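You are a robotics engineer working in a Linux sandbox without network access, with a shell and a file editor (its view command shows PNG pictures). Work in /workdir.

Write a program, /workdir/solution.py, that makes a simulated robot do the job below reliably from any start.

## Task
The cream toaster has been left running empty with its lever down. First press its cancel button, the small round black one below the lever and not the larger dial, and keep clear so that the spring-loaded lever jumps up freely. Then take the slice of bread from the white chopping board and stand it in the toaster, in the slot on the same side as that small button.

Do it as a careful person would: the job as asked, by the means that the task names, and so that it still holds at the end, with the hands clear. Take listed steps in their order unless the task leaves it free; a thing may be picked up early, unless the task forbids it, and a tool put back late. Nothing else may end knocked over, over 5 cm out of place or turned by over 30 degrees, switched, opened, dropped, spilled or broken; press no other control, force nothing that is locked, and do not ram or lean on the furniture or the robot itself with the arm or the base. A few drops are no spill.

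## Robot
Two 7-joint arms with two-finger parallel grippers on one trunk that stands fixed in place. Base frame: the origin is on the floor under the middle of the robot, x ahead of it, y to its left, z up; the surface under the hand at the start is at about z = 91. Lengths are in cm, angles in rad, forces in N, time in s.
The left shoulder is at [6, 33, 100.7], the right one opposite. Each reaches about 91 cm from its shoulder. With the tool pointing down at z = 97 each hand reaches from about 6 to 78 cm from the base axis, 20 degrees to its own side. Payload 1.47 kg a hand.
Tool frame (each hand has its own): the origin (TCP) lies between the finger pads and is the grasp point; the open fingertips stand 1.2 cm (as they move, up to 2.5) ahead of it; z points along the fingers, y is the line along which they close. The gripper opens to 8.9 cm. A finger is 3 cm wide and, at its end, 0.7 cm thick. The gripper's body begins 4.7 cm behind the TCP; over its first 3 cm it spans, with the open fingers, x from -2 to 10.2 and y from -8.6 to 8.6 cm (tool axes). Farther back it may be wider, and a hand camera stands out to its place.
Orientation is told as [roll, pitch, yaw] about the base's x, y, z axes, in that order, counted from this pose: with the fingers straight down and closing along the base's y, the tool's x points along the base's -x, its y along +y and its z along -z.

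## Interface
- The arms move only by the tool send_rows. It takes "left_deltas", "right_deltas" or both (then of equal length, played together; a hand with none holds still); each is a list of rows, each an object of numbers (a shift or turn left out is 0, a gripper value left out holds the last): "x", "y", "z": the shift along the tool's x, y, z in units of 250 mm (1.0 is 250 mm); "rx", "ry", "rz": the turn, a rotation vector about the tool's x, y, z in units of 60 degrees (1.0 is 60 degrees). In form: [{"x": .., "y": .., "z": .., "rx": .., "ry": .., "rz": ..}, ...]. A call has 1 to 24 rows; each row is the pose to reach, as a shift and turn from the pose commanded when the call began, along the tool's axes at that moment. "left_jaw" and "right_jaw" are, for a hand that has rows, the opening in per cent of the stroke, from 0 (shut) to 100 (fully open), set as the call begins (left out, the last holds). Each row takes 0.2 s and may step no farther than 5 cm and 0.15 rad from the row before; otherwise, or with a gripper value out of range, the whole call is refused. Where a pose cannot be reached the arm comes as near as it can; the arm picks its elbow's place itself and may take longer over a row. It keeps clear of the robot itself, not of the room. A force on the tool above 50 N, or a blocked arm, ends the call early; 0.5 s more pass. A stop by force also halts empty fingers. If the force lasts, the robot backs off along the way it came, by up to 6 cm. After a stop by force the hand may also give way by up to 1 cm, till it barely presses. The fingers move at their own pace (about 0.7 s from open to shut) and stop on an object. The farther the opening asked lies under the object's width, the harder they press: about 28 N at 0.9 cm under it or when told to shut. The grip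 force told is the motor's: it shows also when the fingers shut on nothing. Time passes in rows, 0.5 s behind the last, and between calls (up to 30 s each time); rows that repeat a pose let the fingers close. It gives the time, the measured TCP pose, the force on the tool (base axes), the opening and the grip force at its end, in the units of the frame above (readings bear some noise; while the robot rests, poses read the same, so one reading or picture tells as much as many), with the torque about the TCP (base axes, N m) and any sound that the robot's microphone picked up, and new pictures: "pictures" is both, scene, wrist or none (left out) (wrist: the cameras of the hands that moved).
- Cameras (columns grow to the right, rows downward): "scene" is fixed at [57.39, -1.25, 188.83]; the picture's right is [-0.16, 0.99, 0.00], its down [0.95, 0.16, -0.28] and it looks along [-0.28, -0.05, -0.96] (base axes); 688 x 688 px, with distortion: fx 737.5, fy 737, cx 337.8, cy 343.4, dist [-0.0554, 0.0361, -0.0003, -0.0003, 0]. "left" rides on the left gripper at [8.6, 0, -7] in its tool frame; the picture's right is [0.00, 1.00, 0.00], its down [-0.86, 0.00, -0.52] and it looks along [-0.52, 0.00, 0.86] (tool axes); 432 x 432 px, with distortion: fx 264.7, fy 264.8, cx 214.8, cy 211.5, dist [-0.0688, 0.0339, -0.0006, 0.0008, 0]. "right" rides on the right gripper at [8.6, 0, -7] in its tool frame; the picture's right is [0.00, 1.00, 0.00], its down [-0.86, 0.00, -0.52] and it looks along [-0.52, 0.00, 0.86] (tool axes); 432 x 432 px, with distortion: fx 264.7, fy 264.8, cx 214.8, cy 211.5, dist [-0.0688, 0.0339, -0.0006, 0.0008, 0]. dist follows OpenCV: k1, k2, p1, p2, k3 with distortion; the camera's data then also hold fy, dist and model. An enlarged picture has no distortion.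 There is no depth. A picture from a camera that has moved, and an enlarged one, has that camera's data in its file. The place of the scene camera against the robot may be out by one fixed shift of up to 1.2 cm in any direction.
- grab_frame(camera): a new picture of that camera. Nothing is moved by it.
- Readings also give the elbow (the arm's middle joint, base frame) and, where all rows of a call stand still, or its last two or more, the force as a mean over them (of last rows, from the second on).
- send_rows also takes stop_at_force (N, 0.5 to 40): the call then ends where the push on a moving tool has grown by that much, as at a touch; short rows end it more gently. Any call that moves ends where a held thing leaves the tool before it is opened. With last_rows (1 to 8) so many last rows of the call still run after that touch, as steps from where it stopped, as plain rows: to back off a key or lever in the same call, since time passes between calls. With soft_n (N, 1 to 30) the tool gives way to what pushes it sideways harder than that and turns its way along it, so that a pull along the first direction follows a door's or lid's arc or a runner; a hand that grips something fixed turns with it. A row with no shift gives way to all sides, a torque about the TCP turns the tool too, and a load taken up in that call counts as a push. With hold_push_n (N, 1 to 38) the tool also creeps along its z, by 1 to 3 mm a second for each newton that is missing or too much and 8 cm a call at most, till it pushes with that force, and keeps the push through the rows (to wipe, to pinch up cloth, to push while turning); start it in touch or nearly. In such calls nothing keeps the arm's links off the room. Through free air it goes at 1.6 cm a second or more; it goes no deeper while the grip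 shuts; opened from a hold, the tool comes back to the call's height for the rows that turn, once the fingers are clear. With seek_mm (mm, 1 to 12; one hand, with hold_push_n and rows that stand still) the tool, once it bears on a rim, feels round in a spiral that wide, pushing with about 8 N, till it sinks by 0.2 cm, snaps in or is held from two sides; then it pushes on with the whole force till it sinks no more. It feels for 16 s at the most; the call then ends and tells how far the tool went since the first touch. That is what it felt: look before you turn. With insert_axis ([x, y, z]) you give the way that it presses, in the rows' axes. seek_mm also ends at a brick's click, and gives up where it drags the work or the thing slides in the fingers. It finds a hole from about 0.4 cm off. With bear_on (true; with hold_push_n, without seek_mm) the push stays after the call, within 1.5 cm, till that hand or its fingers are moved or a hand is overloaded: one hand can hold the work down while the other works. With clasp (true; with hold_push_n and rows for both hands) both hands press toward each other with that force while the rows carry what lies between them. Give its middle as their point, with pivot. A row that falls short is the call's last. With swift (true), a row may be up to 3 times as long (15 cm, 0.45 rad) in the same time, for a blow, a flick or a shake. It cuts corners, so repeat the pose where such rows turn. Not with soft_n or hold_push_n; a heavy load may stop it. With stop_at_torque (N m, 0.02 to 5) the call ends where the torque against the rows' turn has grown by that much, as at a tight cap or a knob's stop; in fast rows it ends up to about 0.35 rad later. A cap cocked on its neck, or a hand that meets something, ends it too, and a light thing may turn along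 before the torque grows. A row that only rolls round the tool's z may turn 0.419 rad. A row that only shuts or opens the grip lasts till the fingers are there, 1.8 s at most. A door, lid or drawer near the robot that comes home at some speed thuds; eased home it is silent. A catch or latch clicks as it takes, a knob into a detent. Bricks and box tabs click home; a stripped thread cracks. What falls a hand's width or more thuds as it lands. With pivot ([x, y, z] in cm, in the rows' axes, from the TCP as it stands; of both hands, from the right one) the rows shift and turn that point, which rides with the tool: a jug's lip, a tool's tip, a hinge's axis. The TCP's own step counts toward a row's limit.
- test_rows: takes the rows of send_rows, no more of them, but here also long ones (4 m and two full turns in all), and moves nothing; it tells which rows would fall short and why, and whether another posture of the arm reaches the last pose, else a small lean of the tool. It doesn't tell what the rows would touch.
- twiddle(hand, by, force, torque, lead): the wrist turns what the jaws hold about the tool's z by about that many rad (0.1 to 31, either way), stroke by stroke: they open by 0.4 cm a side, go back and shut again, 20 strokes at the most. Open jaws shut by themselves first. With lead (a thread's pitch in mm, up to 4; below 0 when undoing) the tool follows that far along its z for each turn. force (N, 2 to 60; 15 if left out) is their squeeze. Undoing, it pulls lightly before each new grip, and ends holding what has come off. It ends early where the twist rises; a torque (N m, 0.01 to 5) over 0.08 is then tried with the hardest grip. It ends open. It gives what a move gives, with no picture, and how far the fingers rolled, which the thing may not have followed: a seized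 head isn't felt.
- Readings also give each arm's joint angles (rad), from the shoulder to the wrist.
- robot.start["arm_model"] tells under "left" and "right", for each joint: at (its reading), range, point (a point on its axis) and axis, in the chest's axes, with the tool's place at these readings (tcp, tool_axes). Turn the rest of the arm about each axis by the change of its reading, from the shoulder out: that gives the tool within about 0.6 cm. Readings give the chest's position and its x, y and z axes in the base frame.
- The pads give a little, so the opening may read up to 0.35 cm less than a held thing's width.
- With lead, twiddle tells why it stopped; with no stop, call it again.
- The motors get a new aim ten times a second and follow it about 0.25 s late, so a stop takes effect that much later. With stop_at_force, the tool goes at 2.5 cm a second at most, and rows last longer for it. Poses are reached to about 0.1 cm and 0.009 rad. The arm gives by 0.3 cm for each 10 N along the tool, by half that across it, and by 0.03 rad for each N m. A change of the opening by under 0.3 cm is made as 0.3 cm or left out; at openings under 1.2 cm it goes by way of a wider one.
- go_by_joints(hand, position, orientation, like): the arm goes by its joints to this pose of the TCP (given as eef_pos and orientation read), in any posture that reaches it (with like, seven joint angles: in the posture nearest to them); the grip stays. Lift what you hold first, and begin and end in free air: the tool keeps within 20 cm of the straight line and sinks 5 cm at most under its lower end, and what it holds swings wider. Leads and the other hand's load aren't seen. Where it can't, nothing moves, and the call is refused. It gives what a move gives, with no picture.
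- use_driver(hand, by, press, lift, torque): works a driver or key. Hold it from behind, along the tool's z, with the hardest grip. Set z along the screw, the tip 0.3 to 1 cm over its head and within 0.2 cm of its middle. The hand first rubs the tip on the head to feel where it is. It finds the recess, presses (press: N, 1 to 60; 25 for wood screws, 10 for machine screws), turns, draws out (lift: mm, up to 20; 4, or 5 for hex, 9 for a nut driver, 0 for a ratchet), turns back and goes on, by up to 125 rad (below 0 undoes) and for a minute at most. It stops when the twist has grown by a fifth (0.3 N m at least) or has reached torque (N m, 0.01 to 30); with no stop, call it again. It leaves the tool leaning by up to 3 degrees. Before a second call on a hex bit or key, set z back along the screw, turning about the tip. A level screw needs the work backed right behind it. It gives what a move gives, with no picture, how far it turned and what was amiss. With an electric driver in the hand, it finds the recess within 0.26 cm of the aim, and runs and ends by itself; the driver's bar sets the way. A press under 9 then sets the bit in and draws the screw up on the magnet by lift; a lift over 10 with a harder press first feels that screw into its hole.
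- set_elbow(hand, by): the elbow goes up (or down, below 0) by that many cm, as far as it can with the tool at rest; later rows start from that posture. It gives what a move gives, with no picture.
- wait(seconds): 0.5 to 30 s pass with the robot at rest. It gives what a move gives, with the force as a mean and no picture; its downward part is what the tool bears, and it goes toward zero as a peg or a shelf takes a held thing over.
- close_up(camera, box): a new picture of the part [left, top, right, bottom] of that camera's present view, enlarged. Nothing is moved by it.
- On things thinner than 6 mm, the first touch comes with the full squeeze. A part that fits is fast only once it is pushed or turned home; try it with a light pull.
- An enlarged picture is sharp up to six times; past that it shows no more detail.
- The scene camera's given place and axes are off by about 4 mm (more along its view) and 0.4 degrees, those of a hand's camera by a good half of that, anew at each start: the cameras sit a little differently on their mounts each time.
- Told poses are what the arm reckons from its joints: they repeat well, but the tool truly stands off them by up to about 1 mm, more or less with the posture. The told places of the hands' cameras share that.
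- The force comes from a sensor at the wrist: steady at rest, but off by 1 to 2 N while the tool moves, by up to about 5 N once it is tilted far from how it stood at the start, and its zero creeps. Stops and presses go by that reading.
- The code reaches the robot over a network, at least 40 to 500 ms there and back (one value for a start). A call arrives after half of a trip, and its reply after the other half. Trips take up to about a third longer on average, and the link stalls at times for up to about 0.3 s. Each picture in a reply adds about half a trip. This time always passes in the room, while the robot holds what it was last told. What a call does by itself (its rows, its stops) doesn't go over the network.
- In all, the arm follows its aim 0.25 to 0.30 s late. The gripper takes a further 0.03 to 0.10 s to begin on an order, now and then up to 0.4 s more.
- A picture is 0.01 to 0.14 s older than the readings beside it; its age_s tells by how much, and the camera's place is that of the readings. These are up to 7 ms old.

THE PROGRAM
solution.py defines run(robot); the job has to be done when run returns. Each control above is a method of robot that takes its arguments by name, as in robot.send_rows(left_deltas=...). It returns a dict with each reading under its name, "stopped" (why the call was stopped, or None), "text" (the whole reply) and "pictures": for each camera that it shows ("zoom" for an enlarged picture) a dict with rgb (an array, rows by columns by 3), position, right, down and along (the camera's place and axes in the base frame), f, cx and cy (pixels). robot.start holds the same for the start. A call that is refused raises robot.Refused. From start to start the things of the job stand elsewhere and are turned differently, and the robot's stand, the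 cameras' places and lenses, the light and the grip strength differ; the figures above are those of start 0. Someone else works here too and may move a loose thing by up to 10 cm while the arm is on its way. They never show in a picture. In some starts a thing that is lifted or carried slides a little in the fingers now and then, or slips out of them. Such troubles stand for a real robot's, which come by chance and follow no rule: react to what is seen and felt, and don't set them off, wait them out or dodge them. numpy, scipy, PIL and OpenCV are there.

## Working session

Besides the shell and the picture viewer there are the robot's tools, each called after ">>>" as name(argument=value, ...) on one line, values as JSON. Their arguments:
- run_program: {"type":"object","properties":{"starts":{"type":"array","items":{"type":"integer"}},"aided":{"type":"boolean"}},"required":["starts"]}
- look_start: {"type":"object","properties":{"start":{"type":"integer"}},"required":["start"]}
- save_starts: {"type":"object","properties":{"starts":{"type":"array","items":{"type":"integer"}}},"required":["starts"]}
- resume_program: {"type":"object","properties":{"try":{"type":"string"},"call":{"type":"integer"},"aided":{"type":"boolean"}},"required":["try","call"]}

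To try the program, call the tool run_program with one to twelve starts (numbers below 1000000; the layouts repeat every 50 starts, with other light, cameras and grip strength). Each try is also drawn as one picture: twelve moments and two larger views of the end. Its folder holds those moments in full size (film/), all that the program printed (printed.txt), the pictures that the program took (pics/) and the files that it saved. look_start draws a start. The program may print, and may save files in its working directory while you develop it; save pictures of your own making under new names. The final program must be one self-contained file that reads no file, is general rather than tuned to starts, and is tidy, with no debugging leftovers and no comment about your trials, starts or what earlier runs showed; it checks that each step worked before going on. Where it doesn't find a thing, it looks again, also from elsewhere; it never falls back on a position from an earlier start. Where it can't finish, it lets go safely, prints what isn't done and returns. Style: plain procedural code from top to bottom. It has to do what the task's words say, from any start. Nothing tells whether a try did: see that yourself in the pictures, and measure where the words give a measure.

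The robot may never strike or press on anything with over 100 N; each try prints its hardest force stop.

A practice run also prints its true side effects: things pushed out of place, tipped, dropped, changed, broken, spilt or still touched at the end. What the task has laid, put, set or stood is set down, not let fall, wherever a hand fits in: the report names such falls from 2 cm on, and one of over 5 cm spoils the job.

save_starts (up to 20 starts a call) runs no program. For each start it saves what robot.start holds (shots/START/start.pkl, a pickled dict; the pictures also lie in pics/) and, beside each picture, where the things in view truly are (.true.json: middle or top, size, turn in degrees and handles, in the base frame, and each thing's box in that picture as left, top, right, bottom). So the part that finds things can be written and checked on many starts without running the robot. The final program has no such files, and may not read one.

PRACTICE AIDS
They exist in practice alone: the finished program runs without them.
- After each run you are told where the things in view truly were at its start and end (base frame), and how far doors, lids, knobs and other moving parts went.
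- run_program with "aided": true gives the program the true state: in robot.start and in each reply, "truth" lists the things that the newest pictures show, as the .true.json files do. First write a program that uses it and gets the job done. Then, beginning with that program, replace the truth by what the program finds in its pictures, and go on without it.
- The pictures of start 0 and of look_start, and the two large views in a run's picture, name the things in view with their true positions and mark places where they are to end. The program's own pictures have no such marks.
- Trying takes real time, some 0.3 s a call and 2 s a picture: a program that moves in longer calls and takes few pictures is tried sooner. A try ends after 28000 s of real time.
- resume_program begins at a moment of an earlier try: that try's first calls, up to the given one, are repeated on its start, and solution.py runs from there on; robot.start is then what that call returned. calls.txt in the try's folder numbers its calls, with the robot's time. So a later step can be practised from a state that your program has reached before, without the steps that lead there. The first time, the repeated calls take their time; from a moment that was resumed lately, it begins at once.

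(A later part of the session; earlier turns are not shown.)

>>> run_program(starts=[1201,2354,3408,4563,5617,6722,7876,8930,9083,10138,11247,12399])

```text
start 1201: the program ran to its end; ended at 100 s after 61 calls; force stops 0; side effects: none; picture: runs/038_start1201/film.png
truly, at the start (base frame, cm): toaster cancel button middle [44.5, 18.0, 94.8], slid to -0.0 (shut 0.0, open 0.2); slice of bread middle [39.6, -18.5, 92.6]; left toaster slot top [58.2, 17.8, 95.5], turned 0.0 degrees; toaster browning dial middle [44.2, 12.0, 94.8], turned to 100.0 degrees (shut 0.0, open 250.0); chopping board middle [49.5, -18.5, 91.4], turned 87.0 degrees; toaster middle [58.2, 15.0, 100.5], turned -90.0 degrees; toaster lever middle [55.1, 15.0, 96.1], slid to 7.52 (shut 0.0, open 7.6)
truly, at the end (base frame, cm): toaster cancel button middle [44.5, 18.0, 94.8], slid to -0.0 (shut 0.0, open 0.2); slice of bread middle [57.8, 17.0, 108.5]; toaster lever middle [55.1, 15.0, 103.6], slid to -0.0 (shut 0.0, open 7.6); toaster browning dial middle [44.2, 12.0, 94.8], turned to 100.0 degrees (shut 0.0, open 250.0); toaster middle [58.2, 15.0, 100.5], turned -90.0 degrees; chopping board middle [49.5, -18.5, 91.4], turned 87.0 degrees
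truly, parts that move: toaster cancel button slides from 0 (shut) to 2 (open) mm: -0 at the start, -0 to 0.8 on the way, -0 at the end; toaster browning dial turns from 0 (shut) to 250 (open) degrees: 100 at the start, 100 to 100 on the way, 100 at the end; toaster lever slides from 0 (shut) to 76 (open) mm: 75.2 at the start, -0 to 75.2 on the way, -0 at the end
Done: the lever is up and the slice stands in the slot on the cancel button's side.

start 2354: the program ran to its end; ended at 101 s after 61 calls; force stops 0; side effects: none; picture: runs/038_start2354/film.png
truly, at the start (base frame, cm): toaster cancel button middle [44.5, 18.0, 94.8], slid to -0.0 (shut 0.0, open 0.2); slice of bread middle [42.3, -18.5, 92.6]; toaster browning dial middle [44.2, 12.0, 94.8], turned to 100.0 degrees (shut 0.0, open 250.0); toaster lever middle [55.1, 15.0, 96.1], slid to 7.52 (shut 0.0, open 7.6); toaster middle [58.2, 15.0, 100.5], turned -90.0 degrees; chopping board middle [52.2, -18.5, 91.4], turned 87.0 degrees
truly, at the end (base frame, cm): toaster cancel button middle [44.5, 18.0, 94.8], slid to -0.0 (shut 0.0, open 0.2); slice of bread middle [57.0, 17.5, 108.5]; left toaster slot top [58.2, 17.8, 103.0], turned 0.0 degrees; toaster lever middle [55.1, 15.0, 103.6], slid to -0.0 (shut 0.0, open 7.6); toaster browning dial middle [44.2, 12.0, 94.8], turned to 100.0 degrees (shut 0.0, open 250.0); toaster middle [58.2, 15.0, 100.5], turned -90.0 degrees; chopping board middle [52.2, -18.5, 91.4], turned 87.0 degrees
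truly, parts that move: toaster cancel button slides from 0 (shut) to 2 (open) mm: -0 at the start, -0 to 1.6 on the way, -0 at the end; toaster browning dial turns from 0 (shut) to 250 (open) degrees: 100 at the start, 100 to 100 on the way, 100 at the end; toaster lever slides from 0 (shut) to 76 (open) mm: 75.2 at the start, -0 to 75.2 on the way, -0 at the end
Done: the lever is up and the slice stands in the slot on the cancel button's side.

start 3408: the program ran to its end; ended at 109 s after 61 calls; force stops 0; side effects: none; picture: runs/038_start3408/film.png
truly, at the start (base frame, cm): toaster cancel button middle [49.5, 13.0, 94.8], slid to -0.0 (shut 0.0, open 0.2); slice of bread middle [47.7, -23.5, 92.6]; left toaster slot top [63.2, 12.8, 95.5], turned 0.0 degrees; toaster browning dial middle [49.2, 7.0, 94.8], turned to 100.0 degrees (shut 0.0, open 250.0); chopping board middle [57.6, -23.5, 91.4], turned 87.0 degrees; toaster lever middle [60.1, 10.0, 96.1], slid to 7.52 (shut 0.0, open 7.6); toaster middle [63.2, 10.0, 100.5], turned -90.0 degrees
truly, at the end (base frame, cm): toaster cancel button middle [49.5, 13.0, 94.8], slid to -0.0 (shut 0.0, open 0.2); slice of bread middle [63.0, 12.1, 108.5]; left toaster slot top [63.2, 12.8, 103.0], turned 0.0 degrees; toaster lever middle [60.1, 10.0, 103.6], slid to -0.0 (shut 0.0, open 7.6); toaster browning dial middle [49.1, 7.0, 94.8], turned to 100.0 degrees (shut 0.0, open 250.0); toaster middle [63.2, 10.0, 100.5], turned -90.0 degrees; chopping board middle [57.6, -23.5, 91.4], turned 87.0 degrees
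truly, parts that move: toaster cancel button slides from 0 (shut) to 2 (open) mm: -0 at the start, -0 to 1.7 on the way, -0 at the end; toaster browning dial turns from 0 (shut) to 250 (open) degrees: 100 at the start, 100 to 100 on the way, 100 at the end; toaster lever slides from 0 (shut) to 76 (open) mm: 75.2 at the start, -0 to 75.2 on the way, -0 at the end
Done: the lever is up and the slice stands in the slot on the cancel button's side.

start 4563: the program ran to its end; ended at 120 s after 61 calls; force stops 0; side effects: none; picture: runs/038_start4563/film.png
truly, at the start (base frame, cm): toaster cancel button middle [49.5, 18.0, 94.8], slid to -0.0 (shut 0.0, open 0.2); slice of bread middle [49.5, -18.5, 92.6]; left toaster slot top [63.2, 17.8, 95.5], turned 0.0 degrees; toaster browning dial middle [49.1, 12.0, 94.8], turned to 100.0 degrees (shut 0.0, open 250.0); toaster lever middle [60.1, 15.0, 96.1], slid to 7.52 (shut 0.0, open 7.6); toaster middle [63.2, 15.0, 100.5], turned -90.0 degrees; chopping board middle [59.4, -18.5, 91.4], turned 87.0 degrees
truly, at the end (base frame, cm): toaster cancel button middle [49.5, 18.0, 94.8], slid to -0.0 (shut 0.0, open 0.2); slice of bread middle [62.2, 18.5, 108.4]; toaster lever middle [60.1, 15.0, 103.6], slid to -0.0 (shut 0.0, open 7.6); toaster browning dial middle [49.1, 12.0, 94.8], turned to 100.0 degrees (shut 0.0, open 250.0); toaster middle [63.2, 15.0, 100.5], turned -90.0 degrees; chopping board middle [59.4, -18.5, 91.4], turned 87.0 degrees
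truly, parts that move: toaster cancel button slides from 0 (shut) to 2 (open) mm: -0 at the start, -0 to 1.7 on the way, -0 at the end; toaster browning dial turns from 0 (shut) to 250 (open) degrees: 100 at the start, 100 to 100 on the way, 100 at the end; toaster lever slides from 0 (shut) to 76 (open) mm: 75.2 at the start, -0 to 75.2 on the way, -0 at the end
Done: the lever is up and the slice stands in the slot on the cancel button's side.

start 5617: the program ran to its end; ended at 123 s after 61 calls; force stops 0; side effects: none; picture: runs/038_start5617/film.png
truly, at the start (base frame, cm): toaster cancel button middle [44.5, 18.0, 94.8], slid to -0.0 (shut 0.0, open 0.2); slice of bread middle [47.6, -8.3, 92.6]; toaster browning dial middle [44.1, 12.0, 94.8], turned to 100.0 degrees (shut 0.0, open 250.0); toaster middle [58.2, 15.0, 100.5], turned -90.0 degrees; toaster lever middle [55.1, 15.0, 96.1], slid to 7.52 (shut 0.0, open 7.6); chopping board middle [57.5, -8.3, 91.4], turned 87.0 degrees
truly, at the end (base frame, cm): toaster cancel button middle [44.5, 18.0, 94.8], slid to -0.0 (shut 0.0, open 0.2); slice of bread middle [57.6, 17.7, 108.5]; left toaster slot top [58.2, 17.8, 103.0], turned 0.0 degrees; toaster lever middle [55.1, 15.0, 103.6], slid to -0.0 (shut 0.0, open 7.6); toaster browning dial middle [44.2, 12.0, 94.8], turned to 100.0 degrees (shut 0.0, open 250.0); toaster middle [58.2, 15.0, 100.5], turned -90.0 degrees; chopping board middle [57.5, -8.3, 91.4], turned 87.0 degrees
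truly, parts that move: toaster cancel button slides from 0 (shut) to 2 (open) mm: -0 at the start, -0 to 0.6 on the way, -0 at the end; toaster browning dial turns from 0 (shut) to 250 (open) degrees: 100 at the start, 100 to 100 on the way, 100 at the end; toaster lever slides from 0 (shut) to 76 (open) mm: 75.2 at the start, -0 to 75.2 on the way, -0 at the end
Done: the lever is up and the slice stands in the slot on the cancel button's side.

start 6722: the program ran to its end; ended at 106 s after 61 calls; force stops 0; side effects: none; picture: runs/038_start6722/film.png
truly, at the start (base frame, cm): toaster cancel button middle [44.5, 18.0, 94.8], slid to -0.0 (shut 0.0, open 0.2); slice of bread middle [36.9, -18.5, 92.6]; left toaster slot top [58.2, 17.8, 95.5], turned 0.0 degrees; toaster browning dial middle [44.1, 12.0, 94.8], turned to 100.0 degrees (shut 0.0, open 250.0); toaster lever middle [55.1, 15.0, 96.1], slid to 7.52 (shut 0.0, open 7.6); toaster middle [58.2, 15.0, 100.5], turned -90.0 degrees; chopping board middle [46.8, -18.5, 91.4], turned 87.0 degrees
truly, at the end (base frame, cm): toaster cancel button middle [44.5, 18.0, 94.8], slid to -0.0 (shut 0.0, open 0.2); slice of bread middle [57.4, 17.0, 108.5]; left toaster slot top [58.2, 17.8, 103.0], turned 0.0 degrees; toaster lever middle [55.1, 15.0, 103.6], slid to -0.0 (shut 0.0, open 7.6); toaster browning dial middle [44.1, 12.0, 94.8], turned to 100.0 degrees (shut 0.0, open 250.0); toaster middle [58.2, 15.0, 100.5], turned -90.0 degrees; chopping board middle [46.8, -18.5, 91.4], turned 87.0 degrees
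truly, parts that move: toaster cancel button slides from 0 (shut) to 2 (open) mm: -0 at the start, -0 to 1.7 on the way, -0 at the end; toaster browning dial turns from 0 (shut) to 250 (open) degrees: 100 at the start, 100 to 100 on the way, 100 at the end; toaster lever slides from 0 (shut) to 76 (open) mm: 75.2 at the start, -0 to 75.2 on the way, -0 at the end
Done: the lever is up and the slice stands in the slot on the cancel button's side.

start 7876: the program ran to its end; ended at 123 s after 61 calls; force stops 0; side effects: none; picture: runs/038_start7876/film.png
truly, at the start (base frame, cm): toaster cancel button middle [44.5, 18.0, 94.8], slid to -0.0 (shut 0.0, open 0.2); slice of bread middle [47.6, -14.9, 92.6]; left toaster slot top [58.2, 17.8, 95.5], turned 0.0 degrees; toaster browning dial middle [44.2, 12.0, 94.8], turned to 100.0 degrees (shut 0.0, open 250.0); toaster middle [58.2, 15.0, 100.5], turned -90.0 degrees; toaster lever middle [55.1, 15.0, 96.1], slid to 7.52 (shut 0.0, open 7.6); chopping board middle [57.5, -14.9, 91.4], turned 87.0 degrees
truly, at the end (base frame, cm): toaster cancel button middle [44.5, 18.0, 94.8], slid to -0.0 (shut 0.0, open 0.2); slice of bread middle [57.2, 17.0, 108.5]; left toaster slot top [58.2, 17.8, 103.0], turned 0.0 degrees; toaster lever middle [55.1, 15.0, 103.6], slid to -0.0 (shut 0.0, open 7.6); toaster browning dial middle [44.2, 12.0, 94.8], turned to 100.0 degrees (shut 0.0, open 250.0); toaster middle [58.2, 15.0, 100.5], turned -90.0 degrees; chopping board middle [57.5, -14.9, 91.4], turned 87.0 degrees
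truly, parts that move: toaster cancel button slides from 0 (shut) to 2 (open) mm: -0 at the start, -0 to 1.7 on the way, -0 at the end; toaster browning dial turns from 0 (shut) to 250 (open) degrees: 100 at the start, 100 to 100 on the way, 100 at the end; toaster lever slides from 0 (shut) to 76 (open) mm: 75.2 at the start, -0 to 75.2 on the way, -0 at the end
Done: the lever is up and the slice stands in the slot on the cancel button's side.

start 8930: the program ran to its end; ended at 167 s after 101 calls; force stops 0; side effects: none; picture: runs/038_start8930/film.png
truly, at the start (base frame, cm): toaster cancel button middle [44.5, 13.0, 94.8], slid to -0.0 (shut 0.0, open 0.2); slice of bread middle [51.4, -23.5, 92.6]; toaster browning dial middle [44.2, 7.0, 94.8], turned to 100.0 degrees (shut 0.0, open 250.0); toaster middle [58.2, 10.0, 100.5], turned -90.0 degrees; toaster lever middle [55.1, 10.0, 96.1], slid to 7.52 (shut 0.0, open 7.6); chopping board middle [61.3, -23.5, 91.4], turned 87.0 degrees
truly, at the end (base frame, cm): toaster cancel button middle [44.5, 13.0, 94.8], slid to -0.0 (shut 0.0, open 0.2); slice of bread middle [56.8, 12.1, 107.9]; toaster lever middle [55.1, 10.0, 103.6], slid to -0.0 (shut 0.0, open 7.6); toaster browning dial middle [44.2, 7.0, 94.8], turned to 100.0 degrees (shut 0.0, open 250.0); toaster middle [58.2, 10.0, 100.5], turned -90.0 degrees; chopping board middle [61.3, -23.5, 91.4], turned 87.0 degrees
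truly, parts that move: toaster cancel button slides from 0 (shut) to 2 (open) mm: -0 at the start, -0 to 0.7 on the way, -0 at the end; toaster browning dial turns from 0 (shut) to 250 (open) degrees: 100 at the start, 100 to 100 on the way, 100 at the end; toaster lever slides from 0 (shut) to 76 (open) mm: 75.2 at the start, -0 to 75.2 on the way, -0 at the end
Setback: the slice does not hang in the right hand.
Done: the lever is up and the slice stands in the slot on the cancel button's side.

start 9083: the program ran to its end; ended at 106 s after 61 calls; force stops 0; side effects: none; picture: runs/038_start9083/film.png
truly, at the start (base frame, cm): toaster cancel button middle [44.5, 13.0, 94.8], slid to -0.0 (shut 0.0, open 0.2); slice of bread middle [47.6, -17.5, 92.6]; toaster browning dial middle [44.2, 7.0, 94.8], turned to 100.0 degrees (shut 0.0, open 250.0); toaster middle [58.2, 10.0, 100.5], turned -90.0 degrees; toaster lever middle [55.1, 10.0, 96.1], slid to 7.52 (shut 0.0, open 7.6); chopping board middle [57.5, -17.5, 91.4], turned 87.0 degrees
truly, at the end (base frame, cm): toaster cancel button middle [44.5, 13.0, 94.8], slid to -0.0 (shut 0.0, open 0.2); slice of bread middle [57.4, 12.0, 108.5]; toaster lever middle [55.1, 10.0, 103.6], slid to -0.0 (shut 0.0, open 7.6); toaster browning dial middle [44.2, 7.0, 94.8], turned to 100.0 degrees (shut 0.0, open 250.0); toaster middle [58.2, 10.0, 100.5], turned -90.0 degrees; chopping board middle [57.5, -17.5, 91.4], turned 87.0 degrees
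truly, parts that move: toaster cancel button slides from 0 (shut) to 2 (open) mm: -0 at the start, -0 to 1.7 on the way, -0 at the end; toaster browning dial turns from 0 (shut) to 250 (open) degrees: 100 at the start, 100 to 100 on the way, 100 at the end; toaster lever slides from 0 (shut) to 76 (open) mm: 75.2 at the start, -0 to 75.2 on the way, -0 at the end
Done: the lever is up and the slice stands in the slot on the cancel button's side.

start 10138: the program ran to its end; ended at 124 s after 61 calls; force stops 0; side effects: none; picture: runs/038_start10138/film.png
truly, at the start (base frame, cm): toaster cancel button middle [44.5, 23.0, 94.8], slid to -0.0 (shut 0.0, open 0.2); slice of bread middle [32.5, -13.5, 92.6]; left toaster slot top [58.2, 22.8, 95.5], turned 0.0 degrees; toaster browning dial middle [44.2, 17.0, 94.8], turned to 100.0 degrees (shut 0.0, open 250.0); toaster middle [58.2, 20.0, 100.5], turned -90.0 degrees; toaster lever middle [55.1, 20.0, 96.1], slid to 7.52 (shut 0.0, open 7.6); chopping board middle [42.4, -13.5, 91.4], turned 87.0 degrees
truly, at the end (base frame, cm): toaster cancel button middle [44.5, 23.0, 94.8], slid to -0.0 (shut 0.0, open 0.2); slice of bread middle [57.6, 22.9, 108.5]; toaster lever middle [55.1, 20.0, 103.6], slid to -0.0 (shut 0.0, open 7.6); toaster browning dial middle [44.2, 17.0, 94.8], turned to 100.0 degrees (shut 0.0, open 250.0); toaster middle [58.2, 20.0, 100.5], turned -90.0 degrees; chopping board middle [42.4, -13.5, 91.4], turned 87.0 degrees
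truly, parts that move: toaster cancel button slides from 0 (shut) to 2 (open) mm: -0 at the start, -0 to 1.7 on the way, -0 at the end; toaster browning dial turns from 0 (shut) to 250 (open) degrees: 100 at the start, 100 to 100 on the way, 100 at the end; toaster lever slides from 0 (shut) to 76 (open) mm: 75.2 at the start, -0 to 75.2 on the way, -0 at the end
Done: the lever is up and the slice stands in the slot on the cancel button's side.

start 11247: the program ran to its end; ended at 120 s after 61 calls; force stops 0; side effects: none; picture: runs/038_start11247/film.png
truly, at the start (base frame, cm): toaster cancel button middle [44.5, 23.0, 94.8], slid to -0.0 (shut 0.0, open 0.2); slice of bread middle [36.2, -13.5, 92.6]; left toaster slot top [58.2, 22.8, 95.5], turned 0.0 degrees; toaster browning dial middle [44.2, 17.0, 94.8], turned to 100.0 degrees (shut 0.0, open 250.0); toaster lever middle [55.1, 20.0, 96.1], slid to 7.52 (shut 0.0, open 7.6); toaster middle [58.2, 20.0, 100.5], turned -90.0 degrees; chopping board middle [46.1, -13.5, 91.4], turned 87.0 degrees
truly, at the end (base frame, cm): toaster cancel button middle [44.5, 23.0, 94.8], slid to -0.0 (shut 0.0, open 0.2); slice of bread middle [57.0, 22.8, 108.5]; toaster lever middle [55.1, 20.0, 103.6], slid to -0.0 (shut 0.0, open 7.6); toaster browning dial middle [44.2, 17.0, 94.8], turned to 100.0 degrees (shut 0.0, open 250.0); toaster middle [58.2, 20.0, 100.5], turned -90.0 degrees; chopping board middle [46.1, -13.5, 91.4], turned 87.0 degrees
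truly, parts that move: toaster cancel button slides from 0 (shut) to 2 (open) mm: -0 at the start, -0 to 0.7 on the way, -0 at the end; toaster browning dial turns from 0 (shut) to 250 (open) degrees: 100 at the start, 100 to 100 on the way, 100 at the end; toaster lever slides from 0 (shut) to 76 (open) mm: 75.2 at the start, -0 to 75.2 on the way, -0 at the end
Done: the lever is up and the slice stands in the slot on the cancel button's side.

start 12399: the program ran to its end; ended at 119 s after 61 calls; force stops 0; side effects: none; picture: runs/038_start12399/film.png
truly, at the start (base frame, cm): toaster cancel button middle [44.5, 18.0, 94.8], slid to -0.0 (shut 0.0, open 0.2); slice of bread middle [34.8, -18.5, 92.6]; toaster browning dial middle [44.1, 12.0, 94.8], turned to 100.0 degrees (shut 0.0, open 250.0); chopping board middle [44.7, -18.5, 91.4], turned 87.0 degrees; toaster middle [58.2, 15.0, 100.5], turned -90.0 degrees; toaster lever middle [55.1, 15.0, 96.1], slid to 7.52 (shut 0.0, open 7.6)
truly, at the end (base frame, cm): toaster cancel button middle [44.5, 18.0, 94.8], slid to -0.0 (shut 0.0, open 0.2); slice of bread middle [57.4, 17.1, 108.5]; toaster lever middle [55.1, 15.0, 103.6], slid to -0.0 (shut 0.0, open 7.6); toaster browning dial middle [44.1, 12.0, 94.8], turned to 100.0 degrees (shut 0.0, open 250.0); toaster middle [58.2, 15.0, 100.5], turned -90.0 degrees; chopping board middle [44.7, -18.5, 91.4], turned 87.0 degrees
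truly, parts that move: toaster cancel button slides from 0 (shut) to 2 (open) mm: -0 at the start, -0 to 1.5 on the way, -0 at the end; toaster browning dial turns from 0 (shut) to 250 (open) degrees: 100 at the start, 100 to 100 on the way, 100 at the end; toaster lever slides from 0 (shut) to 76 (open) mm: 75.2 at the start, -0 to 75.2 on the way, -0 at the end
Done: the lever is up and the slice stands in the slot on the cancel button's side.
```

```bash
cd /workdir; cat > dev/ends.py <<'EOF'
import cv2,glob,sys,numpy as np
ims=[]
for d in sorted(glob.glob('/workdir/runs/%s_*'%sys.argv[1])):
    im=cv2.imread(sorted(glob.glob(d+'/pics/*_left.png'))[-1]); im=cv2.resize(im,(330,330),interpolation=cv2.INTER_AREA)
    cv2.putText(im,d.split('start')[-1],(4,18),0,0.6,(0,255,0),2); ims.append(im)
while len(ims)%4: ims.append(ims[0]*0)
cv2.imwrite('/workdir/pics/ends.png',np.vstack([np.hstack(ims[i:i+4]) for i in range(0,len(ims),4)]))
EOF
python3 dev/ends.py 038; ls runs/038_start8930/pics | grep png | tr '\n' ' '
```

```text
000_left.png 000_right.png 000_scene.png 002_scene.png 004_left.png 006_left.png 017_left.png 019_scene.png 023_right.png 025_right.png 032_right.png 043_right.png 044_right.png 058_left.png 060_scene.png 063_right.png 066_right.png 074_right.png 076_right.png 082_right.png 093_right.png 098_left.png 105_left.png 113_left.png 116_left.png 118_left.png 125_left.png 
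```

View /workdir/pics/ends.png

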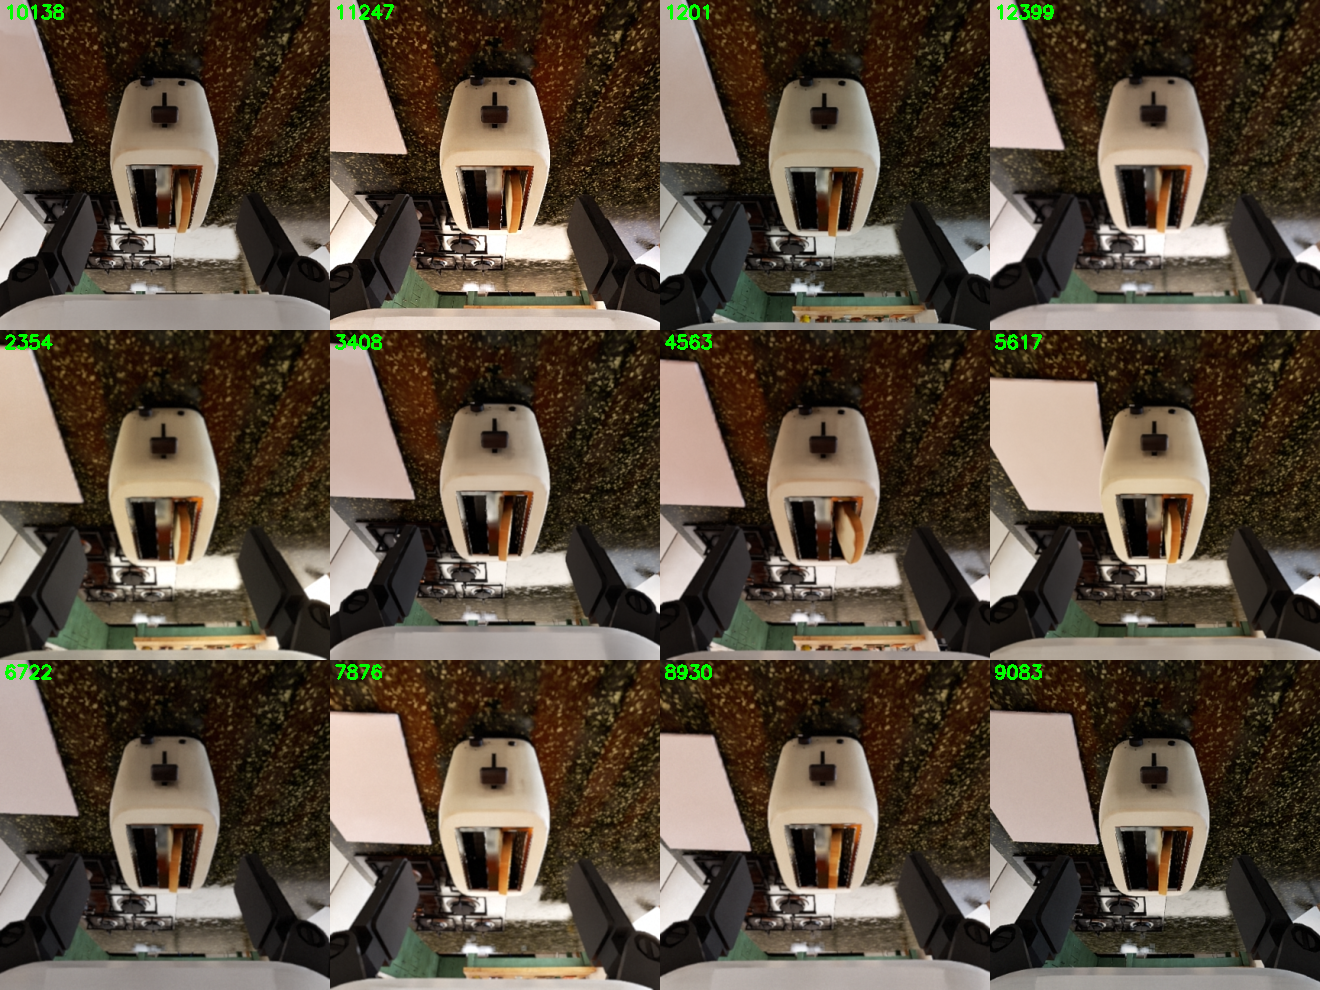

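View /workdir/runs/038_start8930/film.png

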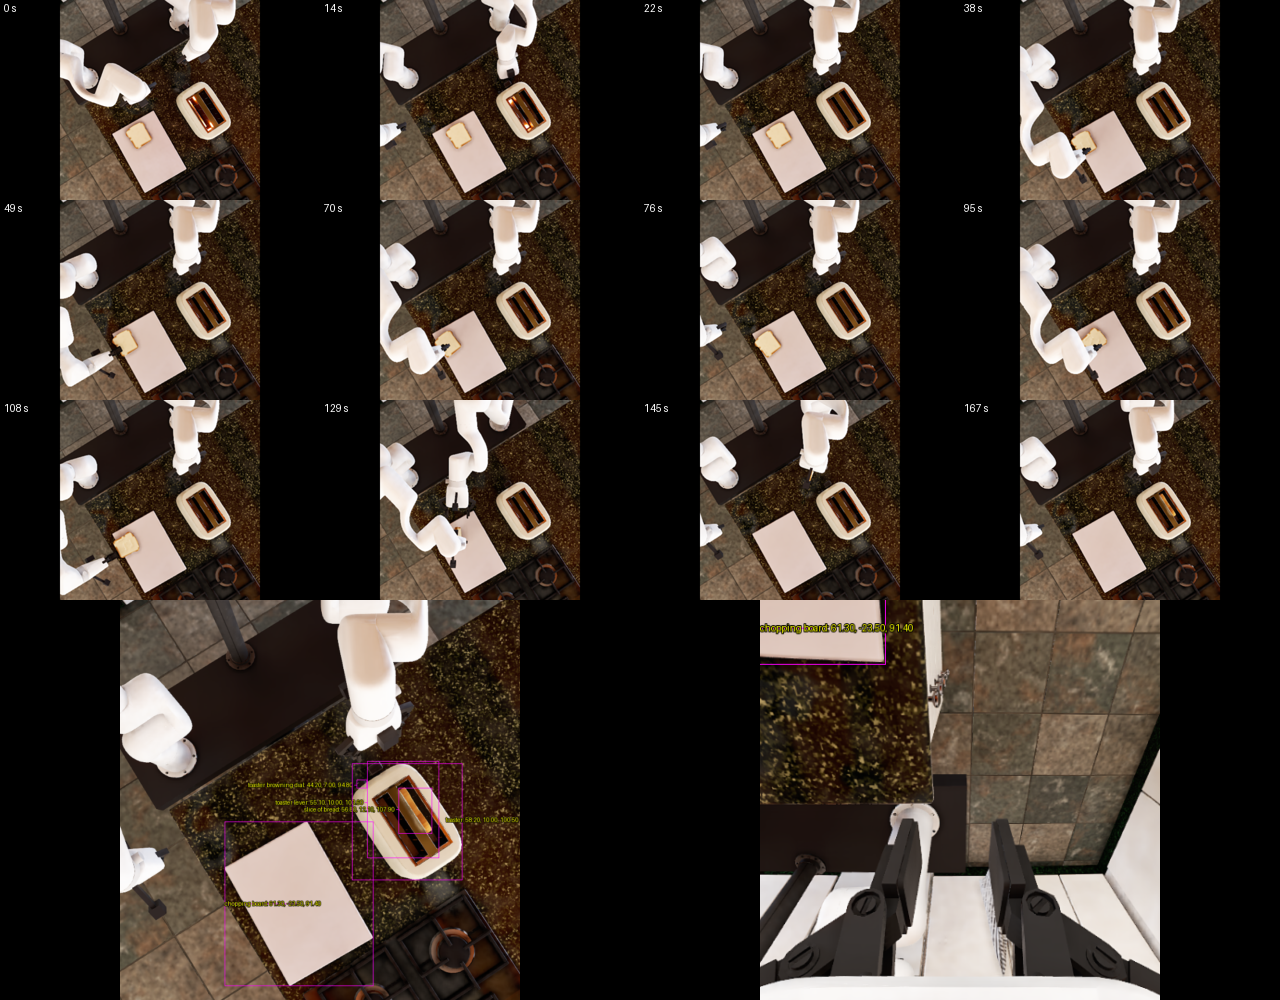

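>>> run_program(starts=[40,41,42,43,45,20144,31596,42748,53882,64911,75066,86235])

```text
start 40: the program ran to its end; ended at 105 s after 61 calls; force stops 0; side effects: none; picture: runs/039_start40/film.png
truly, at the start (base frame, cm): toaster cancel button middle [49.5, 23.0, 94.8], slid to -0.0 (shut 0.0, open 0.2); slice of bread middle [52.6, -19.5, 92.6]; left toaster slot top [63.2, 22.8, 95.5], turned 0.0 degrees; toaster browning dial middle [49.2, 17.0, 94.8], turned to 100.0 degrees (shut 0.0, open 250.0); toaster lever middle [60.1, 20.0, 96.1], slid to 7.52 (shut 0.0, open 7.6); toaster middle [63.2, 20.0, 100.5], turned -90.0 degrees; chopping board middle [62.5, -19.5, 91.4], turned 87.0 degrees
truly, at the end (base frame, cm): toaster cancel button middle [49.5, 23.0, 94.8], slid to -0.0 (shut 0.0, open 0.2); slice of bread middle [62.5, 22.2, 108.5]; toaster lever middle [60.1, 20.0, 103.6], slid to -0.0 (shut 0.0, open 7.6); toaster browning dial middle [49.2, 17.0, 94.8], turned to 100.0 degrees (shut 0.0, open 250.0); toaster middle [63.2, 20.0, 100.5], turned -90.0 degrees; chopping board middle [62.5, -19.5, 91.4], turned 87.0 degrees
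truly, parts that move: toaster cancel button slides from 0 (shut) to 2 (open) mm: -0 at the start, -0 to 0.9 on the way, -0 at the end; toaster browning dial turns from 0 (shut) to 250 (open) degrees: 100 at the start, 100 to 100 on the way, 100 at the end; toaster lever slides from 0 (shut) to 76 (open) mm: 75.2 at the start, -0 to 75.2 on the way, -0 at the end
Done: the lever is up and the slice stands in the slot on the cancel button's side.

start 41: the program ran to its end; ended at 103 s after 61 calls; force stops 0; side effects: none; picture: runs/039_start41/film.png
truly, at the start (base frame, cm): toaster cancel button middle [44.5, 18.0, 94.8], slid to -0.0 (shut 0.0, open 0.2); slice of bread middle [29.9, -18.5, 92.6]; left toaster slot top [58.2, 17.8, 95.5], turned 0.0 degrees; toaster browning dial middle [44.2, 12.0, 94.8], turned to 100.0 degrees (shut 0.0, open 250.0); chopping board middle [39.8, -18.5, 91.4], turned 87.0 degrees; toaster lever middle [55.1, 15.0, 96.1], slid to 7.52 (shut 0.0, open 7.6); toaster middle [58.2, 15.0, 100.5], turned -90.0 degrees
truly, at the end (base frame, cm): toaster cancel button middle [44.5, 18.0, 94.8], slid to -0.0 (shut 0.0, open 0.2); slice of bread middle [57.1, 17.5, 108.5]; toaster lever middle [55.1, 15.0, 103.6], slid to -0.0 (shut 0.0, open 7.6); toaster browning dial middle [44.2, 12.0, 94.8], turned to 100.0 degrees (shut 0.0, open 250.0); toaster middle [58.2, 15.0, 100.5], turned -90.0 degrees; chopping board middle [39.8, -18.5, 91.4], turned 87.0 degrees
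truly, parts that move: toaster cancel button slides from 0 (shut) to 2 (open) mm: -0 at the start, -0 to 1.4 on the way, -0 at the end; toaster browning dial turns from 0 (shut) to 250 (open) degrees: 100 at the start, 100 to 100 on the way, 100 at the end; toaster lever slides from 0 (shut) to 76 (open) mm: 75.2 at the start, -0 to 75.2 on the way, -0 at the end
Done: the lever is up and the slice stands in the slot on the cancel button's side.

start 42: the program ran to its end; ended at 119 s after 61 calls; force stops 0; side effects: none; picture: runs/039_start42/film.png
truly, at the start (base frame, cm): toaster cancel button middle [49.5, 18.0, 94.8], slid to -0.0 (shut 0.0, open 0.2); slice of bread middle [36.6, -18.5, 92.6]; left toaster slot top [63.2, 17.8, 95.5], turned 0.0 degrees; toaster browning dial middle [49.2, 12.0, 94.8], turned to 100.0 degrees (shut 0.0, open 250.0); chopping board middle [46.5, -18.5, 91.4], turned 87.0 degrees; toaster lever middle [60.1, 15.0, 96.1], slid to 7.52 (shut 0.0, open 7.6); toaster middle [63.2, 15.0, 100.5], turned -90.0 degrees
truly, at the end (base frame, cm): toaster cancel button middle [49.5, 18.0, 94.8], slid to -0.0 (shut 0.0, open 0.2); slice of bread middle [62.0, 18.5, 108.4]; left toaster slot top [63.2, 17.8, 103.0], turned 0.0 degrees; toaster lever middle [60.1, 15.0, 103.6], slid to -0.0 (shut 0.0, open 7.6); toaster browning dial middle [49.2, 12.0, 94.8], turned to 100.0 degrees (shut 0.0, open 250.0); toaster middle [63.2, 15.0, 100.5], turned -90.0 degrees; chopping board middle [46.5, -18.5, 91.4], turned 87.0 degrees
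truly, parts that move: toaster cancel button slides from 0 (shut) to 2 (open) mm: -0 at the start, -0 to 0.8 on the way, -0 at the end; toaster browning dial turns from 0 (shut) to 250 (open) degrees: 100 at the start, 100 to 100 on the way, 100 at the end; toaster lever slides from 0 (shut) to 76 (open) mm: 75.2 at the start, -0 to 75.2 on the way, -0 at the end
Done: the lever is up and the slice stands in the slot on the cancel button's side.

start 43: the program ran to its end; ended at 100 s after 61 calls; force stops 0; side effects: none; picture: runs/039_start43/film.png
truly, at the start (base frame, cm): toaster cancel button middle [44.5, 18.0, 94.8], slid to -0.0 (shut 0.0, open 0.2); slice of bread middle [43.7, -18.5, 92.6]; toaster browning dial middle [44.1, 12.0, 94.8], turned to 100.0 degrees (shut 0.0, open 250.0); toaster middle [58.2, 15.0, 100.5], turned -90.0 degrees; toaster lever middle [55.1, 15.0, 96.1], slid to 7.52 (shut 0.0, open 7.6); chopping board middle [53.6, -18.5, 91.4], turned 87.0 degrees
truly, at the end (base frame, cm): toaster cancel button middle [44.5, 18.0, 94.8], slid to -0.0 (shut 0.0, open 0.2); slice of bread middle [57.7, 18.5, 108.4]; toaster lever middle [55.1, 15.0, 103.6], slid to -0.0 (shut 0.0, open 7.6); toaster browning dial middle [44.1, 12.0, 94.8], turned to 100.0 degrees (shut 0.0, open 250.0); toaster middle [58.2, 15.0, 100.5], turned -90.0 degrees; chopping board middle [53.6, -18.5, 91.4], turned 87.0 degrees
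truly, parts that move: toaster cancel button slides from 0 (shut) to 2 (open) mm: -0 at the start, -0 to 1.5 on the way, -0 at the end; toaster browning dial turns from 0 (shut) to 250 (open) degrees: 100 at the start, 100 to 100 on the way, 100 at the end; toaster lever slides from 0 (shut) to 76 (open) mm: 75.2 at the start, -0 to 75.2 on the way, -0 at the end
Done: the lever is up and the slice stands in the slot on the cancel button's side.

start 45: the program ran to its end; ended at 109 s after 61 calls; force stops 0; side effects: none; picture: runs/039_start45/film.png
truly, at the start (base frame, cm): toaster cancel button middle [44.5, 18.0, 94.8], slid to -0.0 (shut 0.0, open 0.2); slice of bread middle [31.2, -18.5, 92.6]; left toaster slot top [58.2, 17.8, 95.5], turned 0.0 degrees; toaster browning dial middle [44.2, 12.0, 94.8], turned to 100.0 degrees (shut 0.0, open 250.0); toaster lever middle [55.1, 15.0, 96.1], slid to 7.52 (shut 0.0, open 7.6); toaster middle [58.2, 15.0, 100.5], turned -90.0 degrees; chopping board middle [41.1, -18.5, 91.4], turned 87.0 degrees
truly, at the end (base frame, cm): toaster cancel button middle [44.5, 18.0, 94.8], slid to -0.0 (shut 0.0, open 0.2); slice of bread middle [56.7, 17.0, 108.5]; toaster lever middle [55.1, 15.0, 103.6], slid to -0.0 (shut 0.0, open 7.6); toaster browning dial middle [44.2, 12.0, 94.8], turned to 100.0 degrees (shut 0.0, open 250.0); toaster middle [58.2, 15.0, 100.5], turned -90.0 degrees; chopping board middle [41.1, -18.5, 91.4], turned 87.0 degrees
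truly, parts that move: toaster cancel button slides from 0 (shut) to 2 (open) mm: -0 at the start, -0 to 1.3 on the way, -0 at the end; toaster browning dial turns from 0 (shut) to 250 (open) degrees: 100 at the start, 100 to 100 on the way, 100 at the end; toaster lever slides from 0 (shut) to 76 (open) mm: 75.2 at the start, -0 to 75.2 on the way, -0 at the end
Done: the lever is up and the slice stands in the slot on the cancel button's side.

start 20144: the program ran to its end; ended at 105 s after 61 calls; force stops 0; side effects: none; picture: runs/039_start20144/film.png
truly, at the start (base frame, cm): toaster cancel button middle [44.5, 23.0, 94.8], slid to -0.0 (shut 0.0, open 0.2); slice of bread middle [36.2, -13.5, 92.6]; toaster browning dial middle [44.2, 17.0, 94.8], turned to 100.0 degrees (shut 0.0, open 250.0); chopping board middle [46.1, -13.5, 91.4], turned 87.0 degrees; toaster lever middle [55.1, 20.0, 96.1], slid to 7.52 (shut 0.0, open 7.6); toaster middle [58.2, 20.0, 100.5], turned -90.0 degrees
truly, at the end (base frame, cm): toaster cancel button middle [44.5, 23.0, 94.8], slid to -0.0 (shut 0.0, open 0.2); slice of bread middle [57.1, 23.5, 108.4]; toaster lever middle [55.1, 20.0, 103.6], slid to -0.0 (shut 0.0, open 7.6); toaster browning dial middle [44.2, 17.0, 94.8], turned to 100.0 degrees (shut 0.0, open 250.0); toaster middle [58.2, 20.0, 100.5], turned -90.0 degrees; chopping board middle [46.1, -13.5, 91.4], turned 87.0 degrees
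truly, parts that move: toaster cancel button slides from 0 (shut) to 2 (open) mm: -0 at the start, -0 to 1.8 on the way, -0 at the end; toaster browning dial turns from 0 (shut) to 250 (open) degrees: 100 at the start, 100 to 100 on the way, 100 at the end; toaster lever slides from 0 (shut) to 76 (open) mm: 75.2 at the start, -0 to 75.2 on the way, -0 at the end
Done: the lever is up and the slice stands in the slot on the cancel button's side.

start 31596: the program ran to its end; ended at 115 s after 61 calls; force stops 0; side effects: none; picture: runs/039_start31596/film.png
truly, at the start (base frame, cm): toaster cancel button middle [44.5, 18.0, 94.8], slid to -0.0 (shut 0.0, open 0.2); slice of bread middle [34.8, -18.5, 92.6]; left toaster slot top [58.2, 17.8, 95.5], turned 0.0 degrees; toaster browning dial middle [44.1, 12.0, 94.8], turned to 100.0 degrees (shut 0.0, open 250.0); toaster middle [58.2, 15.0, 100.5], turned -90.0 degrees; chopping board middle [44.7, -18.5, 91.4], turned 87.0 degrees; toaster lever middle [55.1, 15.0, 96.1], slid to 7.52 (shut 0.0, open 7.6)
truly, at the end (base frame, cm): toaster cancel button middle [44.5, 18.0, 94.8], slid to -0.0 (shut 0.0, open 0.2); slice of bread middle [57.5, 18.4, 108.4]; toaster lever middle [55.1, 15.0, 103.6], slid to -0.0 (shut 0.0, open 7.6); toaster browning dial middle [44.1, 12.0, 94.8], turned to 100.0 degrees (shut 0.0, open 250.0); toaster middle [58.2, 15.0, 100.5], turned -90.0 degrees; chopping board middle [44.7, -18.5, 91.4], turned 87.0 degrees
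truly, parts that move: toaster cancel button slides from 0 (shut) to 2 (open) mm: -0 at the start, -0 to 1.8 on the way, -0 at the end; toaster browning dial turns from 0 (shut) to 250 (open) degrees: 100 at the start, 100 to 100 on the way, 100 at the end; toaster lever slides from 0 (shut) to 76 (open) mm: 75.2 at the start, -0 to 75.2 on the way, -0 at the end
Done: the lever is up and the slice stands in the slot on the cancel button's side.

start 42748: the program ran to its end; ended at 115 s after 61 calls; force stops 0; side effects: none; picture: runs/039_start42748/film.png
truly, at the start (base frame, cm): toaster cancel button middle [44.5, 18.0, 94.8], slid to -0.0 (shut 0.0, open 0.2); slice of bread middle [31.2, -18.5, 92.6]; chopping board middle [41.1, -18.5, 91.4], turned 87.0 degrees; toaster browning dial middle [44.2, 12.0, 94.8], turned to 100.0 degrees (shut 0.0, open 250.0); toaster middle [58.2, 15.0, 100.5], turned -90.0 degrees; toaster lever middle [55.1, 15.0, 96.1], slid to 7.52 (shut 0.0, open 7.6)
truly, at the end (base frame, cm): toaster cancel button middle [44.5, 18.0, 94.8], slid to -0.0 (shut 0.0, open 0.2); slice of bread middle [57.2, 18.4, 108.4]; toaster lever middle [55.1, 15.0, 103.6], slid to -0.0 (shut 0.0, open 7.6); toaster browning dial middle [44.2, 12.0, 94.8], turned to 100.0 degrees (shut 0.0, open 250.0); toaster middle [58.2, 15.0, 100.5], turned -90.0 degrees; chopping board middle [41.1, -18.5, 91.4], turned 87.0 degrees
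truly, parts that move: toaster cancel button slides from 0 (shut) to 2 (open) mm: -0 at the start, -0 to 0.8 on the way, -0 at the end; toaster browning dial turns from 0 (shut) to 250 (open) degrees: 100 at the start, 100 to 100 on the way, 100 at the end; toaster lever slides from 0 (shut) to 76 (open) mm: 75.2 at the start, -0 to 75.2 on the way, -0 at the end
Done: the lever is up and the slice stands in the slot on the cancel button's side.

start 53882: the program ran to its end; ended at 115 s after 61 calls; force stops 0; side effects: none; picture: runs/039_start53882/film.png
truly, at the start (base frame, cm): toaster cancel button middle [44.5, 13.0, 94.8], slid to -0.0 (shut 0.0, open 0.2); slice of bread middle [47.6, -29.5, 92.6]; left toaster slot top [58.2, 12.8, 95.5], turned 0.0 degrees; toaster browning dial middle [44.2, 7.0, 94.8], turned to 100.0 degrees (shut 0.0, open 250.0); toaster middle [58.2, 10.0, 100.5], turned -90.0 degrees; toaster lever middle [55.1, 10.0, 96.1], slid to 7.52 (shut 0.0, open 7.6)
truly, at the end (base frame, cm): toaster cancel button middle [44.5, 13.0, 94.8], slid to -0.0 (shut 0.0, open 0.2); slice of bread middle [56.6, 12.0, 108.5]; left toaster slot top [58.2, 12.8, 103.0], turned 0.0 degrees; toaster lever middle [55.1, 10.0, 103.6], slid to -0.0 (shut 0.0, open 7.6); toaster browning dial middle [44.2, 7.0, 94.8], turned to 100.0 degrees (shut 0.0, open 250.0); toaster middle [58.2, 10.0, 100.5], turned -90.0 degrees; chopping board middle [57.5, -29.5, 91.4], turned 87.0 degrees
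truly, parts that move: toaster cancel button slides from 0 (shut) to 2 (open) mm: -0 at the start, -0 to 1.7 on the way, -0 at the end; toaster browning dial turns from 0 (shut) to 250 (open) degrees: 100 at the start, 100 to 100 on the way, 100 at the end; toaster lever slides from 0 (shut) to 76 (open) mm: 75.2 at the start, -0 to 75.2 on the way, -0 at the end
Done: the lever is up and the slice stands in the slot on the cancel button's side.

start 64911: the program ran to its end; ended at 109 s after 61 calls; force stops 0; side effects: none; picture: runs/039_start64911/film.png
truly, at the start (base frame, cm): toaster cancel button middle [49.5, 18.0, 94.8], slid to -0.0 (shut 0.0, open 0.2); slice of bread middle [52.6, -14.2, 92.6]; left toaster slot top [63.2, 17.8, 95.5], turned 0.0 degrees; toaster browning dial middle [49.2, 12.0, 94.8], turned to 100.0 degrees (shut 0.0, open 250.0); chopping board middle [62.5, -14.2, 91.4], turned 87.0 degrees; toaster lever middle [60.1, 15.0, 96.1], slid to 7.52 (shut 0.0, open 7.6); toaster middle [63.2, 15.0, 100.5], turned -90.0 degrees
truly, at the end (base frame, cm): toaster cancel button middle [49.5, 18.0, 94.8], slid to -0.0 (shut 0.0, open 0.2); slice of bread middle [62.1, 18.4, 108.4]; toaster lever middle [60.1, 15.0, 103.6], slid to -0.0 (shut 0.0, open 7.6); toaster browning dial middle [49.2, 12.0, 94.8], turned to 100.0 degrees (shut 0.0, open 250.0); toaster middle [63.2, 15.0, 100.5], turned -90.0 degrees
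truly, parts that move: toaster cancel button slides from 0 (shut) to 2 (open) mm: -0 at the start, -0 to 0.4 on the way, -0 at the end; toaster browning dial turns from 0 (shut) to 250 (open) degrees: 100 at the start, 100 to 100 on the way, 100 at the end; toaster lever slides from 0 (shut) to 76 (open) mm: 75.2 at the start, -0 to 75.2 on the way, -0 at the end
Done: the lever is up and the slice stands in the slot on the cancel button's side.

start 75066: the program ran to its end; ended at 113 s after 61 calls; force stops 0; side effects: none; picture: runs/039_start75066/film.png
truly, at the start (base frame, cm): toaster cancel button middle [44.5, 13.0, 94.8], slid to -0.0 (shut 0.0, open 0.2); slice of bread middle [34.9, -23.5, 92.6]; left toaster slot top [58.2, 12.8, 95.5], turned 0.0 degrees; toaster browning dial middle [44.2, 7.0, 94.8], turned to 100.0 degrees (shut 0.0, open 250.0); toaster middle [58.2, 10.0, 100.5], turned -90.0 degrees; toaster lever middle [55.1, 10.0, 96.1], slid to 7.52 (shut 0.0, open 7.6); chopping board middle [44.8, -23.5, 91.4], turned 87.0 degrees
truly, at the end (base frame, cm): toaster cancel button middle [44.5, 13.0, 94.8], slid to -0.0 (shut 0.0, open 0.2); slice of bread middle [57.2, 13.5, 108.4]; toaster lever middle [55.1, 10.0, 103.6], slid to -0.0 (shut 0.0, open 7.6); toaster browning dial middle [44.1, 7.0, 94.8], turned to 100.0 degrees (shut 0.0, open 250.0); toaster middle [58.2, 10.0, 100.5], turned -90.0 degrees; chopping board middle [44.8, -23.5, 91.4], turned 87.0 degrees
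truly, parts that move: toaster cancel button slides from 0 (shut) to 2 (open) mm: -0 at the start, -0 to 1.5 on the way, -0 at the end; toaster browning dial turns from 0 (shut) to 250 (open) degrees: 100 at the start, 100 to 100 on the way, 100 at the end; toaster lever slides from 0 (shut) to 76 (open) mm: 75.2 at the start, -0 to 75.2 on the way, -0 at the end
Done: the lever is up and the slice stands in the slot on the cancel button's side.

start 86235: the program ran to its end; ended at 120 s after 61 calls; force stops 0; side effects: none; picture: runs/039_start86235/film.png
truly, at the start (base frame, cm): toaster cancel button middle [49.5, 23.0, 94.8], slid to -0.0 (shut 0.0, open 0.2); slice of bread middle [44.4, -13.5, 92.6]; left toaster slot top [63.2, 22.8, 95.5], turned 0.0 degrees; chopping board middle [54.3, -13.5, 91.4], turned 87.0 degrees; toaster browning dial middle [49.2, 17.0, 94.8], turned to 100.0 degrees (shut 0.0, open 250.0); toaster lever middle [60.1, 20.0, 96.1], slid to 7.52 (shut 0.0, open 7.6); toaster middle [63.2, 20.0, 100.5], turned -90.0 degrees
truly, at the end (base frame, cm): toaster cancel button middle [49.5, 23.0, 94.8], slid to -0.0 (shut 0.0, open 0.2); slice of bread middle [62.2, 23.4, 108.4]; left toaster slot top [63.2, 22.8, 103.0], turned 0.0 degrees; toaster lever middle [60.1, 20.0, 103.6], slid to -0.0 (shut 0.0, open 7.6); toaster browning dial middle [49.2, 17.0, 94.8], turned to 100.0 degrees (shut 0.0, open 250.0); toaster middle [63.2, 20.0, 100.5], turned -90.0 degrees; chopping board middle [54.3, -13.5, 91.4], turned 87.0 degrees
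truly, parts that move: toaster cancel button slides from 0 (shut) to 2 (open) mm: -0 at the start, -0 to 0.6 on the way, -0 at the end; toaster browning dial turns from 0 (shut) to 250 (open) degrees: 100 at the start, 100 to 100 on the way, 100 at the end; toaster lever slides from 0 (shut) to 76 (open) mm: 75.2 at the start, -0 to 75.2 on the way, -0 at the end
Done: the lever is up and the slice stands in the slot on the cancel button's side.
```

```bash
cd /workdir; python3 dev/ends.py 039; md5sum solution.py dev/final_v1.py runs/038_start1201/solution.py runs/039_start40/solution.py; grep -n "#" solution.py | grep -v -- "-----" | cut -c1-150; cat runs/03[89]_*/printed.txt | sort | uniq -c
```

```text
1796dc4b1fcdbbe50de37411bb3bbe95  solution.py
1796dc4b1fcdbbe50de37411bb3bbe95  dev/final_v1.py
1796dc4b1fcdbbe50de37411bb3bbe95  runs/038_start1201/solution.py
1796dc4b1fcdbbe50de37411bb3bbe95  runs/039_start40/solution.py
22:FRAME_SIZE = (18.3, 10.3)       # the metal frame round both slots
23:SLOT_OFFSET = 2.8               # from the toaster's middle to a slot's
24:PANEL_OFFSET = 13.9             # from the toaster's middle to the face of its controls
25:LEVER_OFFSET = 14.8             # and to the lever's knob
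28:CARRIAGE_Z = COUNTER_Z + 12.0   # what the slice stands on while the lever is up
30:OVERHANG = 1.8                  # how far the slice is drawn out over the board's edge
31:HOOK_AHEAD = 1.0                # where along that edge it is pinched, from its middle
32:HOOK_WIDTH = 2.6                # the opening with which one finger goes under it
33:PINCH = 1.0                     # the opening that holds the slice without denting it
34:HOLDING_FORCE = 0.4             # the grip force, in N, is above this while a hand has the slice
35:HANG = 9.1                      # how far the slice hangs below the right hand's fingertips
36:PASS_YAW = -35.0                # the direction of the slice's plane while it changes hands
37:PASS_NEAREST = 47.0             # nearer than this the left arm has no room to take it
38:TURNING_WAY = (                 # x, y, height over the toaster, yaw and dip of the left hand's fingertips
42:LEFT_POSTURE = [-0.6, -0.55, 1.4, 2.35, -0.2, -0.2, 0.8]       # with the elbow back, which leaves the wrist the most reach
43:CRUST_STEP = 0.06               # the spacing of the points of a traced crust
44:HELD_EDGE = {                   # start and direction of the crust that faces each hand's camera, in tool axes
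658:    # The slice leans after a finger, which would pull it out again unless the jaws open all the way.
     24 Done: the lever is up and the slice stands in the slot on the cancel button's side.
      1 Setback: the slice does not hang in the right hand.
```

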